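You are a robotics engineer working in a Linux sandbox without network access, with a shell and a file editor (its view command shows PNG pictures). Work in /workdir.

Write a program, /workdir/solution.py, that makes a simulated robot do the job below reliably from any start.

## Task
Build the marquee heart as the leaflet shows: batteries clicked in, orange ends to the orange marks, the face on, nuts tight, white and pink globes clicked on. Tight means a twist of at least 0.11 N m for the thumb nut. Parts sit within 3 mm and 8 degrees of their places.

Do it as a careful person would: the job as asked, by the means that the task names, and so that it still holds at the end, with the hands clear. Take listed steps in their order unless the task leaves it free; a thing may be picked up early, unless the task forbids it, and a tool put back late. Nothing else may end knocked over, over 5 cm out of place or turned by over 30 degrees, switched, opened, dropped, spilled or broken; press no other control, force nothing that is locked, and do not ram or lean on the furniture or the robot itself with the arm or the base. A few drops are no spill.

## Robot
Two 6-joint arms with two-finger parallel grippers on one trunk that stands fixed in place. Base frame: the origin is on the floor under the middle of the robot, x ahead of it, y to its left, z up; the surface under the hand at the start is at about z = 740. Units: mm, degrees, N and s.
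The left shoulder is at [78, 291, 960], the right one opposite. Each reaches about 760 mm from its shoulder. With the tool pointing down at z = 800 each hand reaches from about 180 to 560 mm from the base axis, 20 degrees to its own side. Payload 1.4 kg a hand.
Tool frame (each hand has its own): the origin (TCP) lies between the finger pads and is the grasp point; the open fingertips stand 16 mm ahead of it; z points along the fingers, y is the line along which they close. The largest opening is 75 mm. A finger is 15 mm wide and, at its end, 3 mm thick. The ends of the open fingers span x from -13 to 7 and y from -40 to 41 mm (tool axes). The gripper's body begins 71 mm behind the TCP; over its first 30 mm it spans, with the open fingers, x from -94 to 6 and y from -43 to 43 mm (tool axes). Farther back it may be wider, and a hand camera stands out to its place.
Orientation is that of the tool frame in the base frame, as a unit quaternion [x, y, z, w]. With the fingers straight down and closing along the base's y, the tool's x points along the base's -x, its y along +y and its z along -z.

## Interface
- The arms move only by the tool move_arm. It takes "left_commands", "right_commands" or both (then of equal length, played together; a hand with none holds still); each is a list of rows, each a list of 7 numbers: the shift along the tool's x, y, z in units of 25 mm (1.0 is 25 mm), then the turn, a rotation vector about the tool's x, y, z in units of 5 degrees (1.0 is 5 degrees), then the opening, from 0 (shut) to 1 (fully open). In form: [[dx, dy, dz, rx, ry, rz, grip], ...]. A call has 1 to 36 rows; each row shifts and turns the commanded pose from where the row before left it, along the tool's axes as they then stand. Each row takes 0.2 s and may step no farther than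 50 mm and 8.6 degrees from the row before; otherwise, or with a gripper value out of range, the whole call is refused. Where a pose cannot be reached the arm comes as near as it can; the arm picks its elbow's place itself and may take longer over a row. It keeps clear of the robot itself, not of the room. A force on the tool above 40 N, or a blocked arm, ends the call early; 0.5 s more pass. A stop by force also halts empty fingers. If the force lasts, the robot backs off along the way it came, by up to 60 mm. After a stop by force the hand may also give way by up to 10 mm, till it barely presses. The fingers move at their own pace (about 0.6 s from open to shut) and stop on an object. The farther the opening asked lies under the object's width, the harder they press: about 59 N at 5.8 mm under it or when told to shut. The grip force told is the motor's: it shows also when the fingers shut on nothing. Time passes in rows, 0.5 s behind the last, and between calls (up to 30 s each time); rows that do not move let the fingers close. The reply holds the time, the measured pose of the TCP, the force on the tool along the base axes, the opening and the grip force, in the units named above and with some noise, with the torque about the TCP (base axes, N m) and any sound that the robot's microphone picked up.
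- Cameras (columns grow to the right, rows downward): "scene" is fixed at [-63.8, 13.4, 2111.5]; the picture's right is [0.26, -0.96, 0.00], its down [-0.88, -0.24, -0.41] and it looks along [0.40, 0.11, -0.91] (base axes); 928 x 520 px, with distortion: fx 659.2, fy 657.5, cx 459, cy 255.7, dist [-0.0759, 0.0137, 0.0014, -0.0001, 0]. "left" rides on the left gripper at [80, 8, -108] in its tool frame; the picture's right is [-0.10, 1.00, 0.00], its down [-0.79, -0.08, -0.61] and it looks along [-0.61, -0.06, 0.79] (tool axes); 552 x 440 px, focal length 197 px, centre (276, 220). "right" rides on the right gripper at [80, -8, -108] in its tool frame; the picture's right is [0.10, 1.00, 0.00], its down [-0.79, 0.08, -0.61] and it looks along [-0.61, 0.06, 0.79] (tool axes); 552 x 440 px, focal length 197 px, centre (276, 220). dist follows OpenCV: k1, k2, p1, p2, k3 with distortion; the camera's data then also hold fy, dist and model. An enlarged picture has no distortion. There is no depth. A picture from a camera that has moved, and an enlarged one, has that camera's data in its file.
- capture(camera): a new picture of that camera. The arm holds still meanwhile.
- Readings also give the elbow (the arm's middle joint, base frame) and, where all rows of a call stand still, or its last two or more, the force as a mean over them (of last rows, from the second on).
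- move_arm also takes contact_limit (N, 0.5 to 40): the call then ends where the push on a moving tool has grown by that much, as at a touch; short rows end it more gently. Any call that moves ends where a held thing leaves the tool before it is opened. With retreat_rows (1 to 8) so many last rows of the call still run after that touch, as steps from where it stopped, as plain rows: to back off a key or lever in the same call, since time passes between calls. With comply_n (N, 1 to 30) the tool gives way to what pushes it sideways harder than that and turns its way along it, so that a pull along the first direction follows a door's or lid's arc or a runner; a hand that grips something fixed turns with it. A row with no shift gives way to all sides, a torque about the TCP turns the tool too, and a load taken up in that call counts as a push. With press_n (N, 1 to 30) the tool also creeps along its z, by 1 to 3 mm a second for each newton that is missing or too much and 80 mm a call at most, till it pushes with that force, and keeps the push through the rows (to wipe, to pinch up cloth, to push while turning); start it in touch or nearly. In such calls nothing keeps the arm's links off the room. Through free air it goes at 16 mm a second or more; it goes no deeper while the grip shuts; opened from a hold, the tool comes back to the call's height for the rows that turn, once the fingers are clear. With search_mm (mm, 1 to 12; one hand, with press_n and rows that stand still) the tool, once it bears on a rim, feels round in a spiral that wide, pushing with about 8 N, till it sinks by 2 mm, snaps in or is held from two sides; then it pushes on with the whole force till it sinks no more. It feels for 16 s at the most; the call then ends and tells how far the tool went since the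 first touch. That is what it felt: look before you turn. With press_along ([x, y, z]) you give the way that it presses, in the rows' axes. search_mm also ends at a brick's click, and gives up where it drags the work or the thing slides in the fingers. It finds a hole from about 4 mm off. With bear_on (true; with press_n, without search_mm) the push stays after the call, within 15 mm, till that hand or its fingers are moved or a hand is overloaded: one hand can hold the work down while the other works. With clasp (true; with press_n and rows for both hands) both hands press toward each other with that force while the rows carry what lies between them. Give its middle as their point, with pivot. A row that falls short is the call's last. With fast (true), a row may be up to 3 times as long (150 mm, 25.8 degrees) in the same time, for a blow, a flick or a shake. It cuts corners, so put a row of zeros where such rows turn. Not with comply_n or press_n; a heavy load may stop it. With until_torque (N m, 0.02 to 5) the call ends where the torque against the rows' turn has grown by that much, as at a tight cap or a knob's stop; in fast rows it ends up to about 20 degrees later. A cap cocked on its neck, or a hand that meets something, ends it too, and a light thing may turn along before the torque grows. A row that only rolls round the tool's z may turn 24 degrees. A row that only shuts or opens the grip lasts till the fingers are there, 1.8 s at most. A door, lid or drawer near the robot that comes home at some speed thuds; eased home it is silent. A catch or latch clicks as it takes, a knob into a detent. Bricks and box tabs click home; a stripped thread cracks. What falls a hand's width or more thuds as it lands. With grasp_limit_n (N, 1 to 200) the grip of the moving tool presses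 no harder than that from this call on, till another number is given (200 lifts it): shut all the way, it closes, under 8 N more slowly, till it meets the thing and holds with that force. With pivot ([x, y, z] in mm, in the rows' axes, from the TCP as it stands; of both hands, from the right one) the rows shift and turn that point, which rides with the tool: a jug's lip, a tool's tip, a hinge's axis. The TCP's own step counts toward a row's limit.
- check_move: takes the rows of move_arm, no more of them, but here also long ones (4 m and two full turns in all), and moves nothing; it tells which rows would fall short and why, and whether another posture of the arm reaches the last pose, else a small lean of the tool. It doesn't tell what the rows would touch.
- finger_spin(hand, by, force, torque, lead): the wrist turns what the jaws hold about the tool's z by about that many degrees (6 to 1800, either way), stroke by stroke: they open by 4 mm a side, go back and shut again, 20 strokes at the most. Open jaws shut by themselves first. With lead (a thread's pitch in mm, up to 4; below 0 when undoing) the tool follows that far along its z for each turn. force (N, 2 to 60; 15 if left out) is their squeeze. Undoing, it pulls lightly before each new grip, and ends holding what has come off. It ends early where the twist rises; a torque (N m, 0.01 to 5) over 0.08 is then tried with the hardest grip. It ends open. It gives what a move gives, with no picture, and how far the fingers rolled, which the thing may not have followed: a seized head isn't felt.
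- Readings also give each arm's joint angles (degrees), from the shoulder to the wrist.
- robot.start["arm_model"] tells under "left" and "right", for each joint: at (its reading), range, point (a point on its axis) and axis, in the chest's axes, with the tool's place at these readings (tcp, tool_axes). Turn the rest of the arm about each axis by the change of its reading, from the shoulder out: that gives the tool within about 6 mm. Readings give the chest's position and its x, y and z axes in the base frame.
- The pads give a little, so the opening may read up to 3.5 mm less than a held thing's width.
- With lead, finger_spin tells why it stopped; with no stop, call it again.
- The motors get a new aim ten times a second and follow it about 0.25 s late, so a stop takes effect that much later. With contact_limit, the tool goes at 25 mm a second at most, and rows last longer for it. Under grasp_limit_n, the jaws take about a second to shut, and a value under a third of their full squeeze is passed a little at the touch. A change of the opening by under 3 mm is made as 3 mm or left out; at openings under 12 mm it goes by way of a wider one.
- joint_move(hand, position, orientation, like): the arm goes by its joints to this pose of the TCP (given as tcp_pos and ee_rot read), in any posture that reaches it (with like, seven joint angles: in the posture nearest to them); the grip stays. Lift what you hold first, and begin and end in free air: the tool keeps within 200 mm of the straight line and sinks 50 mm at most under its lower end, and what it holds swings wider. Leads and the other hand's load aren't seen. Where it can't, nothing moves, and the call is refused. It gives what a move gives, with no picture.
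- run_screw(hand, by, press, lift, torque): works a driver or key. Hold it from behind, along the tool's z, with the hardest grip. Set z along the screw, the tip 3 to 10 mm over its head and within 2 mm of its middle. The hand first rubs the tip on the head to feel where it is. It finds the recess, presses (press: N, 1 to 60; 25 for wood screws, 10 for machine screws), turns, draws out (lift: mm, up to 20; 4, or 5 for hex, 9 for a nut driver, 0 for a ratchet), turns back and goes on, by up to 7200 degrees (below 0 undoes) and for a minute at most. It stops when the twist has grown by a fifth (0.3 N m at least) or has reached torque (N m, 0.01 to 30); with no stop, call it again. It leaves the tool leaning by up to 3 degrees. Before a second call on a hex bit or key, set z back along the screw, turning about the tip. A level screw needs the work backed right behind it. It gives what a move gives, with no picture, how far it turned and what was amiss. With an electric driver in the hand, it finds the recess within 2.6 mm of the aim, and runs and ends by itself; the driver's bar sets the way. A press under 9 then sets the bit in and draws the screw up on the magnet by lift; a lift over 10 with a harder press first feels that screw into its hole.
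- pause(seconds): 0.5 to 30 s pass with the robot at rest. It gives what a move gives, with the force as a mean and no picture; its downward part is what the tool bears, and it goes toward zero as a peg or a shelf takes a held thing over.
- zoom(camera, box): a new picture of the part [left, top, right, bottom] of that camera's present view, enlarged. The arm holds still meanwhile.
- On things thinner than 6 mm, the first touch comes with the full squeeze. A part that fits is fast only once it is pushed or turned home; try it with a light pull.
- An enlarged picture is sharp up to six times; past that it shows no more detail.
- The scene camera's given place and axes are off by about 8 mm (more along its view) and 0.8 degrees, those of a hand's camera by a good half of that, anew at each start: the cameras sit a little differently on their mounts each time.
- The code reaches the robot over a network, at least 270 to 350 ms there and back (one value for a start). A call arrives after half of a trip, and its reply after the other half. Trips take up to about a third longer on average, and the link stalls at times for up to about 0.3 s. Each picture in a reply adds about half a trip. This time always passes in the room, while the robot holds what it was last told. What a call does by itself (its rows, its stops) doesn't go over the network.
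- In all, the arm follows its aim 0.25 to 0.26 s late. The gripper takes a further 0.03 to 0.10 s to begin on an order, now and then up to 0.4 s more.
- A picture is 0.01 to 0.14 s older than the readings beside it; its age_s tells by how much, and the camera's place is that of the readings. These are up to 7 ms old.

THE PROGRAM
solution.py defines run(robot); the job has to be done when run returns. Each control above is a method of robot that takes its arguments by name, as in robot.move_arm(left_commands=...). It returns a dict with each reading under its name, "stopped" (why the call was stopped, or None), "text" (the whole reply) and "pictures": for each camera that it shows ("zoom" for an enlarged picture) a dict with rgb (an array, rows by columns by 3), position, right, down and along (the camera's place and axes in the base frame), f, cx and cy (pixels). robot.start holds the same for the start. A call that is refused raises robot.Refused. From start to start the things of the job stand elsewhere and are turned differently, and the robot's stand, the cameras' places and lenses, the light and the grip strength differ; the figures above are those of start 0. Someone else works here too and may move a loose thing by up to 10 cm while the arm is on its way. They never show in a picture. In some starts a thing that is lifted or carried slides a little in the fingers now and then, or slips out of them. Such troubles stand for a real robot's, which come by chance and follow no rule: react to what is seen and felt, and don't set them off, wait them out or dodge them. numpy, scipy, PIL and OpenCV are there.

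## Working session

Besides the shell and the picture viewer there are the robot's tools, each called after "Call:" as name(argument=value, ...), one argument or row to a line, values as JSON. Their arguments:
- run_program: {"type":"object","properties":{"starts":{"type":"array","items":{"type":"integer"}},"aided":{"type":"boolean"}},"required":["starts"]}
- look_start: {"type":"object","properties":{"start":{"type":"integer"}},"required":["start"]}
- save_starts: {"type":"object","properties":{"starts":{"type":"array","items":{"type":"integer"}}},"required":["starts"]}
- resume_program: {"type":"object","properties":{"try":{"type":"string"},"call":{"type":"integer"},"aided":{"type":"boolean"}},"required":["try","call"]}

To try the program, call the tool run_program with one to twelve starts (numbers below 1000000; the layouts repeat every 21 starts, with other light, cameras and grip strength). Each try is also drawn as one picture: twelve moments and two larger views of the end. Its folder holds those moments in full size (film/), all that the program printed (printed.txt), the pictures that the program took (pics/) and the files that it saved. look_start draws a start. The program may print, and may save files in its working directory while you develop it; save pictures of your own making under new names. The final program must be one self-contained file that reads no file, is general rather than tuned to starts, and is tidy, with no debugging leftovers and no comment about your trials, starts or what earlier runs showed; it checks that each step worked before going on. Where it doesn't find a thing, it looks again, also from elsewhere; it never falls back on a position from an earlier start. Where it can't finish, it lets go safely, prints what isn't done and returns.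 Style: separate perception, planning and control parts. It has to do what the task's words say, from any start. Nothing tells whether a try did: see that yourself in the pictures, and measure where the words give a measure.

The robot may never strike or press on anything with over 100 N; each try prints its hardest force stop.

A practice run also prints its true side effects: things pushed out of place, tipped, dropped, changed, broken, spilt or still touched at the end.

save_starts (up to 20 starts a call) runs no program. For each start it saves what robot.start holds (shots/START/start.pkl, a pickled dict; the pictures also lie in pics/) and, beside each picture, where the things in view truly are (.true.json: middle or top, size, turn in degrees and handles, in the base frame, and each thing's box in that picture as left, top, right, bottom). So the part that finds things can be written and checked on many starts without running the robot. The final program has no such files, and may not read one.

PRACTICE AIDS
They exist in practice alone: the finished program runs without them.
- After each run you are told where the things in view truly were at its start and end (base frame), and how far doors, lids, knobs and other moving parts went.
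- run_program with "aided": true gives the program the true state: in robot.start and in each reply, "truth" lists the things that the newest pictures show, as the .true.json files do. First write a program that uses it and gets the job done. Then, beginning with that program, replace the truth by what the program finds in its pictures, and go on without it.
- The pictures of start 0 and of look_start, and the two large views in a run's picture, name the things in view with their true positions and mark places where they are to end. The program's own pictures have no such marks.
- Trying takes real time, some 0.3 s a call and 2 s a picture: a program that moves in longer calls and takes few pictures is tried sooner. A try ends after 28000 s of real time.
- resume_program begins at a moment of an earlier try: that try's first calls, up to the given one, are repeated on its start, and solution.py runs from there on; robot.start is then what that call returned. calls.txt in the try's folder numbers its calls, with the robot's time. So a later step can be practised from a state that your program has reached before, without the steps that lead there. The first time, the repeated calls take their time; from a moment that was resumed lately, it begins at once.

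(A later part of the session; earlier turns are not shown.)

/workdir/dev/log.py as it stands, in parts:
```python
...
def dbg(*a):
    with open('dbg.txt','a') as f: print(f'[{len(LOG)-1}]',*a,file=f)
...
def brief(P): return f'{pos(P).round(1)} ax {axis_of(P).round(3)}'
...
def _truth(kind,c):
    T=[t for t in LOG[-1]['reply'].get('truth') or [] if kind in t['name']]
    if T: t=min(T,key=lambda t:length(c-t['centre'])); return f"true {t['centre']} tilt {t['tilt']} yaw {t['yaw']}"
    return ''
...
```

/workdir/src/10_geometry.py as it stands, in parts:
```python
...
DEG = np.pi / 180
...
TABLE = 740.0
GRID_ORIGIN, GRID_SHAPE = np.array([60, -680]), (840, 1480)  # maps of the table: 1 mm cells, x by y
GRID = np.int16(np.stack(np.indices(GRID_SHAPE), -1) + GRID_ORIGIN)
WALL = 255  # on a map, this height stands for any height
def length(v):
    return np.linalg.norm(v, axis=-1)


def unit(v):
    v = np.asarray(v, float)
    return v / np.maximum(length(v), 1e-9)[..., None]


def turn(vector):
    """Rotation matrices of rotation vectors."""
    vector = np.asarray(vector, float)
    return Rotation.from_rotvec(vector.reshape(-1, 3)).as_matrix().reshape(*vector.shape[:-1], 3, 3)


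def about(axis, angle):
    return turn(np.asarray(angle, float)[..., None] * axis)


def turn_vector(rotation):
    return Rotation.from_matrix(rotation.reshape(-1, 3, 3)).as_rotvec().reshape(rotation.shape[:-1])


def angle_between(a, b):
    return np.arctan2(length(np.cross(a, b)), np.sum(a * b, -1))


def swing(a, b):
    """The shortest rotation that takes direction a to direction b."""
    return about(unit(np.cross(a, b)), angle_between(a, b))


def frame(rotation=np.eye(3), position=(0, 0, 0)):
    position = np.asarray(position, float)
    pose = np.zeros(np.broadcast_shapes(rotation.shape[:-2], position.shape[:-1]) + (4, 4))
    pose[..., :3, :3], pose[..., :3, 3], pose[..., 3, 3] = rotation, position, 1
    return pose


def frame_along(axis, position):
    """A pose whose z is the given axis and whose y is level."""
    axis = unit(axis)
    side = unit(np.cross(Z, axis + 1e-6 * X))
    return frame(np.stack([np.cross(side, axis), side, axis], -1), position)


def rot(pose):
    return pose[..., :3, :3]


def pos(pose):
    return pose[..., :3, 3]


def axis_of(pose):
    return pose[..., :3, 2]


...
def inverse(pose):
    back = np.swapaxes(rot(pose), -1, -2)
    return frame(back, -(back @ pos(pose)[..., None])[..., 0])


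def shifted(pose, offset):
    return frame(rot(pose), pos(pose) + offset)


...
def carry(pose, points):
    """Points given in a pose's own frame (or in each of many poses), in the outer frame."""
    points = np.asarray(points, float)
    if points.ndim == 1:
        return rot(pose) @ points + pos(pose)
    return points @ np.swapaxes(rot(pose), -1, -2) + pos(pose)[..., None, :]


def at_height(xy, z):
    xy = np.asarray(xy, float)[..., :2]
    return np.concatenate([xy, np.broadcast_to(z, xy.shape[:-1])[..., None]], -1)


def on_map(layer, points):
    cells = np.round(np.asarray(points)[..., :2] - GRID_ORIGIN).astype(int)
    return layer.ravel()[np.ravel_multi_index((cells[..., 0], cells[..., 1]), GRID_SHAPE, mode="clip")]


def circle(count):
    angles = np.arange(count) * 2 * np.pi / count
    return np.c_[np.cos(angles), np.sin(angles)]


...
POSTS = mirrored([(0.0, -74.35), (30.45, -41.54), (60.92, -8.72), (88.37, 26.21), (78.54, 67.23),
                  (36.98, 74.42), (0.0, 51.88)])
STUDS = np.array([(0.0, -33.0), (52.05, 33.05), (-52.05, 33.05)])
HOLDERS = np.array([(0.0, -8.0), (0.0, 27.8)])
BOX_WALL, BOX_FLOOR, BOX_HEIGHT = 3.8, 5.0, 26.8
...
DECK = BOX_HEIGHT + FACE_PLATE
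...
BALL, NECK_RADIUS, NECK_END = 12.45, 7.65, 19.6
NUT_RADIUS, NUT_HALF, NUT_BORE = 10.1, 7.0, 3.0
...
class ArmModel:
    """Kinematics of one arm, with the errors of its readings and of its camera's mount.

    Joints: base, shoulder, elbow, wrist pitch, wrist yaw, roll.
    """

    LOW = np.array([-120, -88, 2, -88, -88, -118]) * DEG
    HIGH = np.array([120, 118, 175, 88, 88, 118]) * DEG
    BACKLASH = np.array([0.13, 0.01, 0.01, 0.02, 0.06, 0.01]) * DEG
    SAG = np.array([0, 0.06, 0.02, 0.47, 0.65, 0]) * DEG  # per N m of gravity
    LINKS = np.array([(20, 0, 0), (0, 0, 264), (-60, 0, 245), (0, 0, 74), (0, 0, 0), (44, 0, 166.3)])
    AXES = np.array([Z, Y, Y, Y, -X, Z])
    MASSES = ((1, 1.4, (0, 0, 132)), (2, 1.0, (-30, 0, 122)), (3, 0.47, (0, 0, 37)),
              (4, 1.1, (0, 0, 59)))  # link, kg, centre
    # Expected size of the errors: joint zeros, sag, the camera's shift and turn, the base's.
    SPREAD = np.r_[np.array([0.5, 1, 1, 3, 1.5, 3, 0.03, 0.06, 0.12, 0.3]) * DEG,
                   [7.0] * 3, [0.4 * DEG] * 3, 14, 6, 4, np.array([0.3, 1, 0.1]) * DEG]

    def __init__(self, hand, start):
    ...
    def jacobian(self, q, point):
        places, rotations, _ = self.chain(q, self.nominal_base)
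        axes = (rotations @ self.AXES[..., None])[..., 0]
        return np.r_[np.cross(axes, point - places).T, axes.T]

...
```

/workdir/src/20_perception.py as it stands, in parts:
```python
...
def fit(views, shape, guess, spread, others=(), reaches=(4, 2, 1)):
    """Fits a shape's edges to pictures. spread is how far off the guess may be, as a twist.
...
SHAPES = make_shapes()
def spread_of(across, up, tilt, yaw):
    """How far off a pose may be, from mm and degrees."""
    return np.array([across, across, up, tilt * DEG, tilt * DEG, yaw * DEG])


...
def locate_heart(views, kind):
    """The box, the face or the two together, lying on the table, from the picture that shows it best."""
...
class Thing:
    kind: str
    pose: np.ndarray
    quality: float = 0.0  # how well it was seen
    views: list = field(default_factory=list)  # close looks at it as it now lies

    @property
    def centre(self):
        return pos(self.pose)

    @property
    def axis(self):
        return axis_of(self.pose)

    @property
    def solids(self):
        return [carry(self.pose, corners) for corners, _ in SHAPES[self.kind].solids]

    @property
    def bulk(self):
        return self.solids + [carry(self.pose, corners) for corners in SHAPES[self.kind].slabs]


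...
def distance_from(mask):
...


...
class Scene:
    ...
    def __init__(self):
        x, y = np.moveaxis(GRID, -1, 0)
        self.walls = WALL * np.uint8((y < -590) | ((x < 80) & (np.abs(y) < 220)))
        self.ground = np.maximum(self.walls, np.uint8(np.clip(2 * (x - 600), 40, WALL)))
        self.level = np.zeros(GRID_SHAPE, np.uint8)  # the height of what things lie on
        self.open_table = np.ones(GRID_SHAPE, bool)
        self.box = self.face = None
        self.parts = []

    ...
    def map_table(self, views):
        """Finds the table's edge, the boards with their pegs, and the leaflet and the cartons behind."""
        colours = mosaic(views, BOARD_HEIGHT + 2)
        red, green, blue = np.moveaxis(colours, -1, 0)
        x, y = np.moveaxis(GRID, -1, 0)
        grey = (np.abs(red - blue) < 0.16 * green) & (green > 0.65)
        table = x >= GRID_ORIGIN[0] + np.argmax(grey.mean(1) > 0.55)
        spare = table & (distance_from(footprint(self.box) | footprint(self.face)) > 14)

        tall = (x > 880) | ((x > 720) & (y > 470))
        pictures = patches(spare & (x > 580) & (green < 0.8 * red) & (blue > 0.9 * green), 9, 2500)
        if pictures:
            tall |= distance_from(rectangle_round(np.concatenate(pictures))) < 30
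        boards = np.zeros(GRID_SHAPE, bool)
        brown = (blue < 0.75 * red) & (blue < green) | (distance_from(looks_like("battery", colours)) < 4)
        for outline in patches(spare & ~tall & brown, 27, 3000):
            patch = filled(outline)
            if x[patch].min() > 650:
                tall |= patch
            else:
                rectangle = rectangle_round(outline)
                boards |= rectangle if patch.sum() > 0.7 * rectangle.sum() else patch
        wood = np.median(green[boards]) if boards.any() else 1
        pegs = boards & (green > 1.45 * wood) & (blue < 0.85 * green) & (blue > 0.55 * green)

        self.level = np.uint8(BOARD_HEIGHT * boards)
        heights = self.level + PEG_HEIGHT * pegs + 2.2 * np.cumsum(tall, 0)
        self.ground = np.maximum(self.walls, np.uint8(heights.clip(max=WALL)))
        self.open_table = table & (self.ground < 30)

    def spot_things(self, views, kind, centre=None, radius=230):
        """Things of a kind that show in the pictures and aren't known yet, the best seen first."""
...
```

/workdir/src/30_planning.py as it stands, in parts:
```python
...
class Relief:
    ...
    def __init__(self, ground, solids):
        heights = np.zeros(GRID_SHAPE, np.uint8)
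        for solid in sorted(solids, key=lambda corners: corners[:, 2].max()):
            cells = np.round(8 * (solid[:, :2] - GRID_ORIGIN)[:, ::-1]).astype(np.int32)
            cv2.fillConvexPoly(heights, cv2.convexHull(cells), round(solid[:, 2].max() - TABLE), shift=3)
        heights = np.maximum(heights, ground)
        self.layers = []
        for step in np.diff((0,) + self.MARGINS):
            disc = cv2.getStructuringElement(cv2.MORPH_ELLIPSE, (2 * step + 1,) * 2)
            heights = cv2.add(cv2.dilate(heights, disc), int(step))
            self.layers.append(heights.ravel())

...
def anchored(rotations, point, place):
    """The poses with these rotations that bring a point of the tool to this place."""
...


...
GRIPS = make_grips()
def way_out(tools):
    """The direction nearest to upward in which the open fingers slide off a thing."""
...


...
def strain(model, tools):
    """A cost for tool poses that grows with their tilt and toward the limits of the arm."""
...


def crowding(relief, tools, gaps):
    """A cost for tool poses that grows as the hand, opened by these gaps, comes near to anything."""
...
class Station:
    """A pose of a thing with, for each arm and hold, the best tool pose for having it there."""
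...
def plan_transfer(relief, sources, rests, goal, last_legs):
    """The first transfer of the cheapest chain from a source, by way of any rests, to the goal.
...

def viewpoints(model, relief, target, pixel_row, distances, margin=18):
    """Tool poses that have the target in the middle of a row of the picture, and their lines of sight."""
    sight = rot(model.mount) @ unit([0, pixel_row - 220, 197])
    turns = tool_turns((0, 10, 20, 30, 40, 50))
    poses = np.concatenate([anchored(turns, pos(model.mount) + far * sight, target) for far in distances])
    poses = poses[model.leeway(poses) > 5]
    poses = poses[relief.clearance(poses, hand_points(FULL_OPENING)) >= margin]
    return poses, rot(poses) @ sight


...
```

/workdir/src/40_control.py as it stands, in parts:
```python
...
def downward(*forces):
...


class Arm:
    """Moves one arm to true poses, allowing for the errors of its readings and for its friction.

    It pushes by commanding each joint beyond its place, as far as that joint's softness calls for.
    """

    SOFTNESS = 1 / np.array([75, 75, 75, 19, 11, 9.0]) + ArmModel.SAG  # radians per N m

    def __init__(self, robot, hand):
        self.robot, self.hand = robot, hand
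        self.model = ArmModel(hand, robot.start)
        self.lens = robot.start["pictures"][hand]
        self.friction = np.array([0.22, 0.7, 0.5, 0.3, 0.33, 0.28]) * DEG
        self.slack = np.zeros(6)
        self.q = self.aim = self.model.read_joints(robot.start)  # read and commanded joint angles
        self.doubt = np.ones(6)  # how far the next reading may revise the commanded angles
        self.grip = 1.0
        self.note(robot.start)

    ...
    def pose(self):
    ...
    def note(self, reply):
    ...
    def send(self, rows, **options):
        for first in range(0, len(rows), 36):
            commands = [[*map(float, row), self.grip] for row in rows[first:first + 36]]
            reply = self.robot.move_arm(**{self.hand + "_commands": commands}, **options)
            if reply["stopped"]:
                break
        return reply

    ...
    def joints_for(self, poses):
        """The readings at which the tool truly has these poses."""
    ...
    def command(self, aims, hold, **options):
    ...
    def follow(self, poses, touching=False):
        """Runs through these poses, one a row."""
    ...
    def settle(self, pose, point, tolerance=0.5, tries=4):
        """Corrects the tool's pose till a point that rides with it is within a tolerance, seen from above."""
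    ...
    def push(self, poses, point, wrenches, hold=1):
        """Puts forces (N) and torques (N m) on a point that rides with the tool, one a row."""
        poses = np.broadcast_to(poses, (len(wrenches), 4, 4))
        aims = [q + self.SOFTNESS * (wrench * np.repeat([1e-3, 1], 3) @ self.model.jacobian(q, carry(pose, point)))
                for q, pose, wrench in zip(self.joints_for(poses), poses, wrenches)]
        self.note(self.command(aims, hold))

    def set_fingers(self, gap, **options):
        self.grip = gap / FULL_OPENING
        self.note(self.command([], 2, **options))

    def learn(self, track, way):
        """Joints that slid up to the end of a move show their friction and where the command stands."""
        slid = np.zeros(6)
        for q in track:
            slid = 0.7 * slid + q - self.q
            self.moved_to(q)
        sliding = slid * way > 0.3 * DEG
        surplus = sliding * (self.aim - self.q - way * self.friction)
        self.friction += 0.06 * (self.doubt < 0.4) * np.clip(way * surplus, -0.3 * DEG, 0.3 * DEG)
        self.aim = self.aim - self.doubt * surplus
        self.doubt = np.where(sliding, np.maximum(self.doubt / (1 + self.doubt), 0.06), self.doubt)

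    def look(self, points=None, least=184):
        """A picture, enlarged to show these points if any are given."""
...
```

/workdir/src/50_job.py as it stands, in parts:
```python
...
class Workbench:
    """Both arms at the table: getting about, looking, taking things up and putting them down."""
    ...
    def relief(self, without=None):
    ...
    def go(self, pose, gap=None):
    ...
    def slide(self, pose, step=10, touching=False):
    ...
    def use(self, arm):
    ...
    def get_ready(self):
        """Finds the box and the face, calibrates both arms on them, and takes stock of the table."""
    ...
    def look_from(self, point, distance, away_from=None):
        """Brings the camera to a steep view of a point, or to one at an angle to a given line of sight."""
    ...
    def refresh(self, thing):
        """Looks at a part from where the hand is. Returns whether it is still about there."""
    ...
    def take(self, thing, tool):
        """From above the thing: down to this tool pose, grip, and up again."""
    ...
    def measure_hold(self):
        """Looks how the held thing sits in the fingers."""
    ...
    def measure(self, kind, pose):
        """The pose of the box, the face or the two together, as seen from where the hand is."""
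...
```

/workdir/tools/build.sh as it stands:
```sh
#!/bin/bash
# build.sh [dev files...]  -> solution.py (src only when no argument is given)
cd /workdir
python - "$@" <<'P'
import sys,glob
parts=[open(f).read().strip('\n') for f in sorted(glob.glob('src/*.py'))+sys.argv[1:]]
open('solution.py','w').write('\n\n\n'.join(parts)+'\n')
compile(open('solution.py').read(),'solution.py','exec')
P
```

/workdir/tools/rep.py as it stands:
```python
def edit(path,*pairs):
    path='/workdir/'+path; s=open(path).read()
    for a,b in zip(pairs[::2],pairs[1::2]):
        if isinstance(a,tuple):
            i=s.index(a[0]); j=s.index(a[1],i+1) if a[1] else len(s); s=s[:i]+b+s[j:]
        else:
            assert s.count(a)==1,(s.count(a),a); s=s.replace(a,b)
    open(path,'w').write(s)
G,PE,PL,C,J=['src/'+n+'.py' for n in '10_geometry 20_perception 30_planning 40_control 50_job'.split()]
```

```bash
cd /workdir
cat > /tmp/ed.py <<'P'
exec(open('/workdir/tools/rep.py').read())
edit(G,"        return np.r_[np.cross(axes, point - places).T, axes.T]","        return np.swapaxes(np.concatenate([np.cross(axes, point[..., None, :] - places), axes], -1), -1, -2)\n\n"
'''    def overreach(self, q, point, wrench):
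        """How far beyond their places the joints are commanded to put a force and a torque on a point."""
        torques = (wrench * np.repeat([1e-3, 1], 3))[..., None, :] @ self.jacobian(q, point)
        return torques[..., 0, :] * (1 / self.STIFFNESS + self.SAG)''',
"    LINKS = np","    STIFFNESS = np.array([75, 75, 75, 19, 11, 9.0])  # N m per radian\n    LINKS = np")
edit(C,"    SOFTNESS = 1 / np.array([75, 75, 75, 19, 11, 9.0]) + ArmModel.SAG  # radians per N m\n\n","",
("        poses = np.broadcast_to(poses","    def set_fingers"),'''        q = self.joints_for(poses)
        self.note(self.command(q + self.model.overreach(q, carry(poses, point), wrenches), hold))

''',
'''            if reply["stopped"]:
                break
''','''            self.heard += str(reply.get("heard", ""))
            if any("out of reach" in reading for reading in reply):
                self.doubt = np.ones(6)
            if reply["stopped"]:
                break
''',
"        self.grip = 1.0\n","        self.grip, self.heard = 1.0, \"\"\n",
"        surplus = sliding * (self.aim - self.q - way * self.friction)\n        self.friction += 0.06 * (self.doubt < 0.4) *",
"        lag = self.aim - self.q\n        surplus = lag - np.where(sliding, way * self.friction, lag.clip(-self.friction, self.friction))\n        self.friction += 0.06 * sliding * (self.doubt < 0.4) *")
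edit(PE,"        self.walls = WALL * np.uint8((y < -590) | ((x < 80) & (np.abs(y) < 220)))\n",
"        self.walls = np.uint8(np.select([y < -590, in_trunk(GRID)], [WALL, 235]))\n",
"        self.box = self.face = None\n","        self.front = 0  # x of the table's edge\n        self.box = self.face = None\n",
"        table = x >= GRID_ORIGIN[0] + np.argmax(grey.mean(1) > 0.55)\n","        self.front = GRID_ORIGIN[0] + np.argmax(grey.mean(1) > 0.55)\n        table = x >= self.front\n",
"    views: list = field(default_factory=list)  # close looks at it as it now lies\n","    views: list = field(default_factory=list)  # close looks at it as it now lies\n    seat: np.ndarray = None  # its pose in the frame of the box, once it is built in\n")
edit(G,"def circle(count):",'''def in_trunk(points):
    """Which points are over the room that the robot keeps free round its trunk and shoulders."""
    return points[..., 0] < np.interp(np.abs(points[..., 1]), (190, 260, 360, 400), (160, 105, 105, 0))


def circle(count):''')
edit(PL,"        heights = np.maximum(heights, ground)\n","        self.heights = heights = np.maximum(heights, ground)\n",
"def viewpoints(",'''def free_spots(scene, relief, count=7):
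    """Points on the table and the boards with room round them, each with the radius of that room."""
    uneven = (relief.heights != scene.level) | (cv2.morphologyEx(scene.level, cv2.MORPH_GRADIENT, np.ones((3, 3))) > 0)
    room = distance_from(uneven)[::4, ::4]
    x, y = np.moveaxis(GRID[::4, ::4], -1, 0)
    usable = (room > 17) & (x > scene.front + 55) & (x < 600) & (np.abs(y) < 480)
    merit = np.minimum(room, 60) + 0.3 * np.minimum(x - scene.front, 120) - 0.15 * np.abs(x - 400) - 0.1 * np.abs(y)
    found = []
    for lane in np.linspace(-390, 390, count):
        here = usable & (np.abs(y - lane) < 65)
        for _ in range(2 if abs(lane) < 150 else 1):
            if here.any():
                best = np.unravel_index(np.argmax(np.where(here, merit, -np.inf)), here.shape)
                found.append((np.array([x[best], y[best], TABLE + scene.level[::4, ::4][best]]), room[best]))
                here &= np.hypot(x - x[best], y - y[best]) > 70
    return found


def resting_poses(kind, spots):
    """The poses in which a thing can be put down on its way, each with a cost."""
    poses = []
    for spot, room in spots:
        cost = 4 / room
        if kind == "nut":
            poses.append((frame(position=spot + NUT_HALF * Z), cost))
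        if "globe" in kind:
            poses.append((frame(position=spot + NECK_END * Z), cost))
        if kind != "face" and room > 38:
            height = GRIPS[kind].width / 2
            poses += [(frame_along(axis, spot + height * Z), cost + 0.3) for axis in at_height(circle(12), 0)]
    return poses


def starting_poses(thing):
    """The poses by which a thing may be taken. A nut on its side need only be put down nearly flat."""
    if thing.kind != "nut":
        return [thing.pose]
    if abs(thing.axis[2]) > 0.5:
        return [frame_along(thing.axis * np.sign(thing.axis[2]), thing.centre)]
    return [frame_along(side * unit(thing.axis * (1, 1, 0)) + rise * Z, thing.centre)
            for side in (-1, 1) for rise in (0, 0.35)]


def aligned(tool, hold, goal, point, share=1.0):
    """The tool pose nearest to this one that gives a held thing the goal's axis (or a share of the turn
    to it) and brings a point of the thing to where the goal has it."""
    correction = turn(share * turn_vector(swing(rot(tool) @ axis_of(hold), axis_of(goal))))
    return anchored(correction @ rot(tool), carry(hold, point), carry(goal, point))


def turning_range(model, relief, tool, centre, gap):
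    """The tool poses of the widest free stroke about an upright axis through centre, clockwise."""
    turns = about(Z, np.arange(72, -73, -8) * DEG)
    tools = frame(turns @ rot(tool), centre + turns @ (pos(tool) - centre))
    free = (strain(model, tools) < 1.5) & np.isfinite(crowding(relief, tools, np.full(len(tools), gap)))
    free[len(free) // 2] = True
    runs = ndimage.label(free)[0]
    return tools[runs == runs[len(free) // 2]]


def viewpoints(''')
P
python /tmp/ed.py; cat > dev/e8.py <<'P'
O=np.zeros(3)
def refind(B,t):
    v=B.arm.look(); B.scene.parts.remove(t); F=B.scene.spot_things([v],t.kind,t.centre,130); B.scene.parts.append(t); t.pose=F[0].pose; t.views=[]; dbg('REFOUND',t.centre)
def fetch(B,t,goal,last=lambda p:True,surcharge=0.0):
    g=GRIPS[t.kind]
    def plan():
        R=B.relief(t); rests=resting_poses(t.kind,free_spots(B.scene,R))
        return plan_transfer(R,[Station(B.models,g,p) for p in starting_poses(t)],[Station(B.models,g,*r) for r in rests],Station(B.models,g,goal,surcharge,gap=max(round(g.width+6),14)),last)
    for it in range(7):
        t0=time.time(); p=plan(); dbg(f'plan {time.time()-t0:.1f}s cost {p.cost:.1f}'); B.use(B.arms[p.arm]); tool=p.source.tool(p.arm,p.hold)
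        if t.kind=='face':
            B.look_from(t.centre,300); t.pose=locate_heart([B.arm.look()],'face').pose
        elif not t.views:
            B.look_from(t.centre,190,t.centre-pos(shifted(tool,45*Z)@B.arm.model.mount))
            if not B.refresh(t): refind(B,t); continue
        p=plan(); B.use(B.arms[p.arm]); tool=p.source.tool(p.arm,p.hold)
        B.go(shifted(tool,45*way_out(tool)),g.gaps[p.hold]); old=t.pose
        if t.kind=='face':
            s=B.measure('face',t.pose)
            if s.share<.6: continue
            t.pose=s.pose; tool=t.pose@inverse(old)@tool
        else:
            if not B.refresh(t): refind(B,t); continue
            if t.kind!='nut' and angle_between(t.axis,axis_of(old))>10*DEG: continue
            tool=shifted(tool,t.centre-pos(old))
            if t.kind=='nut' and t.axis@axis_of(p.source.pose)<0: t.pose=frame_along(-t.axis,t.centre)
        to=p.target.tool(p.arm,p.hold); dbg('TAKE',t.kind,B.arm.hand,brief(tool),'to',brief(to))
        B.take(t,tool); dbg('planned hold',brief(B.hold),B.arm.opening)
        if p.target.pose is goal: return to
        B.go(shifted(to,25*Z)); B.measure_hold(); R=B.relief()
        for share in (1,.7,.4,0):
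            tool=aligned(to,B.hold,p.target.pose,O,share); low=min(s[:,2].min() for s in Thing(t.kind,tool@B.hold).solids)
            tool=shifted(tool,(TABLE+on_map(B.scene.level,pos(p.target.pose))-low)*Z)
            if np.isfinite(strain(B.arm.model,tool[None])+crowding(R,tool[None],np.array([32]))): break
        B.slide(shifted(tool,5*Z),7); B.slide(shifted(tool,-4*Z),2.5,True); B.arm.settle(tool,pos(B.hold),99,0)
        t.pose=tool@B.hold; B.arm.set_fingers(g.gaps[p.hold]); B.held=None; B.slide(shifted(tool,45*way_out(tool)),7); B.refresh(t)
def batteries(B):
    S=B.scene
    for t,h in zip([t for t in S.parts if t.kind=='battery'],HOLDERS):
        seat=frame_along(X,at_height(h,14.3))
        tool=fetch(B,t,S.box.pose@seat); A=B.arm
        B.go(shifted(tool,25*Z)); B.measure_hold(); box=B.measure('box',S.box.pose).pose
        tool=aligned(tool,B.hold,box@seat,O); pt=pos(B.hold); B.slide(shifted(tool,14*Z),7)
        B.slide(shifted(tool,-2*Z),2.5,True); A.settle(tool,pt,9,0); A.heard=''
        for f in (10,18,27):
            if not A.heard: A.push(tool,pt,downward(f*.8,f),2)
        A.push(tool,pt,downward(8,3,0),2)
        A.set_fingers(20); t.pose=box@seat; B.held=None; B.slide(shifted(tool,50*Z))
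def face(B):
    S=B.scene; t=S.face; up=frame(position=BOX_HEIGHT*Z); goal=S.box.pose@up
    tool=fetch(B,t,goal); A=B.arm; B.measure_hold()
    inward=unit(at_height(pos(goal)-pos(tool),0)); tool=goal@inverse(B.hold)
    B.go(shifted(tool,60*inward+45*Z)); B.measure_hold(); box=B.measure('box',S.box.pose).pose
    tool=box@up@inverse(B.hold); B.slide(shifted(tool,20*Z)); B.measure_hold(); tool=box@up@inverse(B.hold); pt=pos(B.hold)
    B.slide(shifted(tool,-2*Z),2,True); A.settle(tool,pt,99,0); B.measure_hold()
    A.set_fingers(15); t.pose=box@up; B.held=None; B.slide(shifted(tool,50*Z)); B.look_from(t.centre,230)
    S.box.pose=B.measure('heart',box).pose; B.measure('face',S.box.pose@up); dbg(_truth('face',t.centre),_truth('box',t.centre))
def nuts(B):
    S=B.scene
    for t,h in list(zip(sorted([t for t in S.parts if t.kind=='nut'],key=lambda t:length(t.centre-S.box.centre)),STUDS))[:2]:
        seat=frame(position=at_height(h,DECK+NUT_HALF))
        tool=fetch(B,t,S.box.pose@seat); A=B.arm
        B.go(shifted(tool,25*Z)); B.measure_hold(); box=B.measure('heart',S.box.pose).pose
        tool=aligned(tool,B.hold,box@seat,-NUT_HALF*Z); pt=pos(B.hold); B.slide(shifted(tool,11*Z),7)
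        B.slide(shifted(tool,0*Z),2,True); A.settle(tool,pt,9,0); A.push(shifted(tool,5*Z),pt,downward(2,4),2); B.measure_hold()
        arc=turning_range(A.model,B.relief(),tool,pos(box@seat),31); dbg('arc',len(arc)); z=(carry(A.pose,pt)-carry(tool,pt))[2]
        for k in range(22):
            A.set_fingers(31); A.follow(shifted(arc[::-1][(len(arc)//2 if k==0 else 0):],max(z-.3*k,1)*Z),True)
            if k%2==0: t.pose=shifted(box@seat,3*Z); v=A.look(t.centre[None],100); s=fit([v],SHAPES['nut'],t.pose,spread_of(.7,4,2,1)); dbg('nut z',carry(inverse(box@seat),pos(s.pose)).round(1),s.share.round(2),_truth('nut',t.centre))
            A.set_fingers(0,grasp_limit_n=8); A.push(shifted(arc,max(z-.3*k,1)*Z),pt,downward(*[2]*len(arc)))
            if abs(A.torque[2])>.14 and k>3: break
        A.set_fingers(31); t.pose=box@seat; B.held=None; B.slide(shifted(A.pose,50*Z)); B.measure('heart',box)
def globes(B):
    S=B.scene; g=GRIPS['pink globe']
    for kind,h in zip(('white globe','pink globe','white globe'),POSTS[[0,3,6]]):
        t=min((t for t in S.parts if t.kind==kind and t.seat is None),key=lambda t:length(t.centre-S.box.centre))
        seat=frame(position=at_height(h,DECK+NECK_END))
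        tool=fetch(B,t,S.box.pose@seat,lambda p:p[2,2]>.95); A=B.arm
        B.go(shifted(tool,25*Z)); B.measure_hold(); box=B.measure('heart',S.box.pose).pose
        tool=aligned(tool,B.hold,box@seat,-NECK_END*Z); pt=pos(B.hold); B.slide(shifted(tool,13*Z),7)
        B.slide(shifted(tool,-1*Z),2,True); A.settle(tool,pt,9,0); A.heard=''; B.measure_hold()
        for f in (4,10,18,27):
            if not A.heard: A.push(tool,pt,downward(f*.8,f),2)
        A.push(tool,pt,downward(4,2,0),2); B.measure_hold()
        A.set_fingers(32); t.pose=box@seat; t.seat=seat; B.held=None; B.slide(shifted(tool,50*Z)); B.refresh(t); dbg('seat error',carry(inverse(box),t.centre)-pos(seat))
def main(robot):
    B=Workbench(robot); B.get_ready(); dbg([(t.kind[0],t.centre.round().tolist()) for t in B.scene.parts])
    batteries(B); face(B); dbg('NUTS'); nuts(B); dbg('GLOBES'); globes(B)
P
tools/build.sh dev/log.py dev/e8.py
```

```text
(no output)
```

Call:
run_program(
  starts=[1,4],
  aided=true,
)

```text
start 1: the program ran to its end; ended at 773 s after 379 calls; force stops 0; side effects: heart face is still touched; picture: runs/016_start1/film.png
truly, at the start (base frame, mm): heart back box middle [377.0, 100.0, 758.0], turned -5.0 degrees; red heart face middle [492.0, 399.0, 749.0], turned 161.0 degrees; white globe middle [595.0, -119.0, 751.0], turned 96.0 degrees; pink globe middle [455.0, -357.0, 752.0], turned 79.0 degrees; white globe middle [527.0, -346.0, 752.0], turned -124.0 degrees; pink globe middle [648.0, -259.0, 752.0], turned -157.0 degrees; white globe middle [676.0, -139.0, 752.0], turned -144.0 degrees; pink globe middle [282.0, -201.0, 752.0], turned -35.0 degrees; white globe middle [279.0, -285.0, 752.0], turned -104.0 degrees; pink globe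 middle [567.0, 75.0, 752.0], turned 68.0 degrees; white globe middle [356.0, -374.0, 752.0], turned -160.0 degrees; pink globe middle [650.0, -200.0, 752.0], turned -178.0 degrees; white globe middle [413.0, -78.0, 752.0], turned -12.0 degrees; pink globe middle [363.0, -268.0, 760.0], turned 39.0 degrees; battery middle [336.0, -81.0, 755.0], turned 0.0 degrees; battery middle [336.0, -125.0, 755.0], turned 0.0 degrees
truly, at the end (base frame, mm): heart back box middle [374.0, 99.0, 758.0], turned -6.0 degrees; red heart face middle [375.0, 99.0, 775.0], turned -6.0 degrees; white globe middle [595.0, -119.0, 751.0], turned 96.0 degrees; pink globe middle [455.0, -357.0, 752.0], turned 79.0 degrees; white globe middle [527.0, -346.0, 752.0], turned -124.0 degrees; pink globe middle [648.0, -259.0, 752.0], turned -157.0 degrees; white globe middle [676.0, -139.0, 752.0], turned -144.0 degrees; pink globe middle [282.0, -201.0, 752.0], turned -35.0 degrees; white globe middle [279.0, -285.0, 752.0], turned -104.0 degrees; pink globe middle [567.0, 75.0, 752.0], turned 68.0 degrees; white globe middle [356.0, -374.0, 752.0], turned -160.0 degrees; pink globe middle [650.0, -200.0, 752.0], turned -178.0 degrees; white globe middle [413.0, -78.0, 752.0], turned -12.0 degrees; pink globe middle [365.0, -270.0, 760.0], turned -48.0 degrees; thumb nut middle [430.0, 128.0, 777.0], turned -63.0 degrees; thumb nut middle [460.0, -412.0, 747.0], turned 155.0 degrees
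CRASH Stopped('stopped in row 9 (left hand): the held thing left the tool; the commanded pose is now the measured one')

start 4: the program ran to its end; ended at 816 s after 374 calls; force stops 0; side effects: none; picture: runs/016_start4/film.png
truly, at the start (base frame, mm): heart back box middle [468.0, 185.0, 758.0], turned 96.0 degrees; red heart face middle [386.0, 503.0, 749.0], turned -51.0 degrees; white globe middle [265.0, -120.0, 760.0], turned -95.0 degrees; pink globe middle [370.0, 23.0, 752.0], turned 179.0 degrees; white globe middle [318.0, 183.0, 752.0], turned -73.0 degrees; pink globe middle [550.0, -155.0, 752.0], turned -20.0 degrees; white globe middle [254.0, -194.0, 760.0], turned 79.0 degrees; pink globe middle [514.0, -244.0, 752.0], turned 38.0 degrees; white globe middle [261.0, 137.0, 752.0], turned -118.0 degrees; pink globe middle [333.0, -98.0, 759.0], turned -177.0 degrees; white globe middle [329.0, -184.0, 756.0], turned 43.0 degrees; pink globe middle [402.0, -129.0, 760.0], turned -154.0 degrees; white globe middle [575.0, -3.0, 752.0], turned -51.0 degrees; pink globe middle [256.0, -290.0, 752.0], turned -71.0 degrees; battery middle [286.0, 19.0, 755.0], turned 0.0 degrees; battery middle [286.0, -25.0, 755.0], turned 0.0 degrees
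truly, at the end (base frame, mm): heart back box middle [464.0, 187.0, 758.0], turned 99.0 degrees; red heart face middle [464.0, 187.0, 775.0], turned 99.0 degrees; white globe middle [287.0, -109.0, 759.0], turned 15.0 degrees; pink globe middle [370.0, 23.0, 752.0], turned 179.0 degrees; white globe middle [318.0, 183.0, 752.0], turned -73.0 degrees; pink globe middle [550.0, -155.0, 752.0], turned -20.0 degrees; white globe middle [262.0, -191.0, 760.0], turned -10.0 degrees; pink globe middle [514.0, -244.0, 752.0], turned 38.0 degrees; white globe middle [261.0, 137.0, 752.0], turned -118.0 degrees; pink globe middle [332.0, -95.0, 758.0], turned 127.0 degrees; white globe middle [329.0, -182.0, 755.0], turned 36.0 degrees; pink globe middle [400.0, -126.0, 760.0], turned 119.0 degrees; white globe middle [575.0, -3.0, 752.0], turned -51.0 degrees; pink globe middle [256.0, -290.0, 752.0], turned -71.0 degrees; thumb nut middle [495.0, 192.0, 777.0], turned -81.0 degrees; thumb nut middle [399.0, -297.0, 747.0], turned 177.0 degrees
CRASH Stopped('stopped in row 17 (left hand): the held thing left the tool; the commanded pose is now the measured one')
```

```bash
cd /workdir; sed -n '/TAKE face/,/GLOBES/p' runs/016_start1/dbg.txt | tr -s ' ' | grep -v "fingers" | cut -c1-150 | head -60
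```

```text
[125] TAKE face left [508.7 473.4 763.4] ax [ 0.15 0.09 -0.98] to [430. 53.2 790.5] ax [-0.13 -0.12 -0.98]
[129] settle [-0.5 -0.49 0.02] [-0.07 0.03 0.07]
[131] planned hold [-12.6 -75.4 26.4] ax [-0.17 -0. -0.98] 3.2
[132] hold [-12.4 -75.3 26.9] ax [-0.17 -0.01 -0.98] q0.82 n273 true [566.0, 422.0, 788.0] tilt 1 yaw 162.0
[135] hold [-12.4 -75.5 27.7] ax [-0.17 -0.01 -0.98] q0.63 n275 true [330.0, 133.0, 817.0] tilt 1 yaw -5.0
[136] measure box [-0.27 0.29 0.07 0.12 -0.11 -0.02] q0.87 n245
[138] hold [-12.2 -75.2 27.3] ax [-0.18 -0.02 -0.98] q0.69 n273 true [378.0, 98.0, 792.0] tilt 1 yaw -5.0
[139] settle [ 0.63 -0.31 -0.08] [-0.1 0.02 0.04]
[140] hold [-12.2 -75.6 28.1] ax [-0.17 -0.01 -0.98] q0.60 n275 true [377.0, 99.0, 775.0] tilt 0 yaw -5.0
[144] measure heart [ 0.48 -0.65 0.26 -0.5 -0.47 0.14] q0.69 n348
[145] measure face [ 0.25 -0.33 0.28 0.22 0.37 -0.1 ] q0.85 n356
[145] true [377.0, 99.0, 775.0] tilt 0 yaw -5.0 true [376.0, 100.0, 758.0] tilt 0 yaw -5.0
[145] NUTS
[145] plan 0.2s cost 3.4
[148] refresh nut True [507.4 -78.5 751.5] ax [-0.12 0.06 0.99] q0.99 1 
[150] refresh nut True [506.9 -78.2 751.3] ax [-0.01 -0.01 1. ] q0.84 2 
[150] TAKE nut right [505.5 -77.4 763.2] ax [ 0.12 -0.06 -0.99] to [364.1 65.6 790.3] ax [ 0.01 -0.01 -1. ]
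[154] settle [ 0.32 -0.09 0.81] [-0.09 0.04 0.08]
[156] planned hold [-0.4 0.2 12.8] ax [ 0.12 -0.03 -0.99] 20.1
[158] hold [-0.1 0.3 13.5] ax [ 0.31 -0.07 -0.95] q0.77 n69 
[159] measure heart [ 0.15 -0.34 -1.68 0.04 0.4 -0.39] q0.68 n328
[161] settle [ 0.43 -1.77 6.97] [-0.68 -0.27 0.33]
[162] push [ 0 0 -4 0 0 0] off [-0.2 -1.4 1.5] F [-0.7 0.2 4.7] M [-0.15 0.07 0.03] w 20.1
[163] hold [-0.5 0.5 13.1] ax [ 0.5 -0.09 -0.86] q1.00 n67 
[163] arc 1
[166] nut z [ 0.1 0. 10.4] 0.72 
[168] push [ 0 0 -2 0 0 0] off [ 1.3 -0.9 0.3] F [1.9 4.1 3.2] M [-0.13 0.14 0.01] w 20.4
[172] push [ 0 0 -2 0 0 0] off [ 0. 0.9 -0.3] F [0.9 3.1 3.1] M [-0.07 0. 0.03] w 20.4
[175] nut z [ 0.8 0.8 10. ] 0.73 
[177] push [ 0 0 -2 0 0 0] off [1.3 0.1 0. ] F [1. 2.2 2.2] M [-0.06 0.1 -0.06] w 20.4
[181] push [ 0 0 -2 0 0 0] off [0.8 0.3 1.4] F [ 0.8 -1.7 2.2] M [-0.08 0.03 -0.02] w 20.4
[184] nut z [ 1. 1.4 10. ] 0.74 
[186] push [ 0 0 -2 0 0 0] off [-0.6 0.5 -1. ] F [-1.4 -2.6 0.9] M [-0.02 -0.06 -0.01] w 20.4
[190] push [ 0 0 -2 0 0 0] off [ 1.2 -0.4 0.6] F [ 0.1 -1.1 1.8] M [-0.02 0. -0.01] w 20.4
[193] nut z [ 0. 1.4 10.5] 0.73 
[195] push [ 0 0 -2 0 0 0] off [-0.7 0.7 -1.4] F [ 1.1 -0.8 2.3] M [-0.15 0.02 -0.03] w 20.4
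[199] push [ 0 0 -2 0 0 0] off [ 1.3 -0.4 0.4] F [-0.8 0. 1.9] M [-0.07 0.02 -0.03] w 20.4
[202] nut z [-0.4 1.1 10.2] 0.7 
[204] push [ 0 0 -2 0 0 0] off [0.1 0.7 0. ] F [0.8 2.1 2.3] M [-0.14 0.05 -0.02] w 20.4
[208] push [ 0 0 -2 0 0 0] off [ 1. -0.3 -1.6] F [-0.4 -1.5 0.7] M [-0.01 -0.01 0.02] w 20.4
[211] nut z [-0.3 0.6 10.1] 0.73 
[213] push [ 0 0 -2 0 0 0] off [0.3 0.3 0.9] F [-0.9 -0.7 1.1] M [-0.13 -0.02 -0.01] w 20.4
[217] push [ 0 0 -2 0 0 0] off [ 0.8 0.1 -0.8] F [-0.4 -0.9 1.4] M [-0.03 0. -0.04] w 20.4
[220] nut z [ 0.2 1.1 10.5] 0.74 
[222] push [ 0 0 -2 0 0 0] off [-0.1 1.8 1.2] F [-0.1 1.1 1.6] M [-0.15 0.08 -0.01] w 20.4
[226] push [ 0 0 -2 0 0 0] off [ 1. 0.8 -1.3] F [-0.4 -1.7 1.3] M [-0.02 -0.04 0.02] w 20.6
[229] nut z [ 0.5 1.6 10.5] 0.72 
[231] push [ 0 0 -2 0 0 0] off [-0.8 0.8 0.1] F [-0.7 -4.7 0.2] M [-0.08 0.01 0.04] w 20.4
[235] push [ 0 0 -2 0 0 0] off [ 1. -0.3 -1.1] F [-1.3 -3.1 1.2] M [-0.09 0. -0.01] w 20.4
[238] nut z [-0.6 1.3 10.3] 0.71 
[240] push [ 0 0 -2 0 0 0] off [-0.8 1. 0.8] F [-1.3 -1.2 3.3] M [-0.05 0.01 -0.03] w 20.4
[244] push [ 0 0 -2 0 0 0] off [ 1.2 -0.5 -1.1] F [-0.5 -0.4 1.2] M [ 0.02 -0.03 0. ] w 20.6
[247] nut z [-0.4 1.1 10.1] 0.66 
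[249] push [ 0 0 -2 0 0 0] off [-0.2 0.8 1.4] F [-0.1 -1.3 2.1] M [-0.06 -0.02 0.02] w 20.4
[253] push [ 0 0 -2 0 0 0] off [ 0.8 0. -0.2] F [0.1 0.3 1.4] M [0.01 0.01 0.02] w 20.6
[256] nut z [-0.1 0.8 10.3] 0.71 
[258] push [ 0 0 -2 0 0 0] off [0.1 0.5 0.5] F [-1.1 -3.8 1.9] M [-0.09 -0.01 0.04] w 20.5
[262] push [ 0 0 -2 0 0 0] off [ 0.8 -0.8 -0.8] F [ 0. -1.4 1.4] M [-0.03 0. 0.03] w 20.7
[265] measure heart [-0.63 0.82 1.06 0.02 0.25 -0.23] q0.80 n309
[265] plan 0.2s cost 2.0
```

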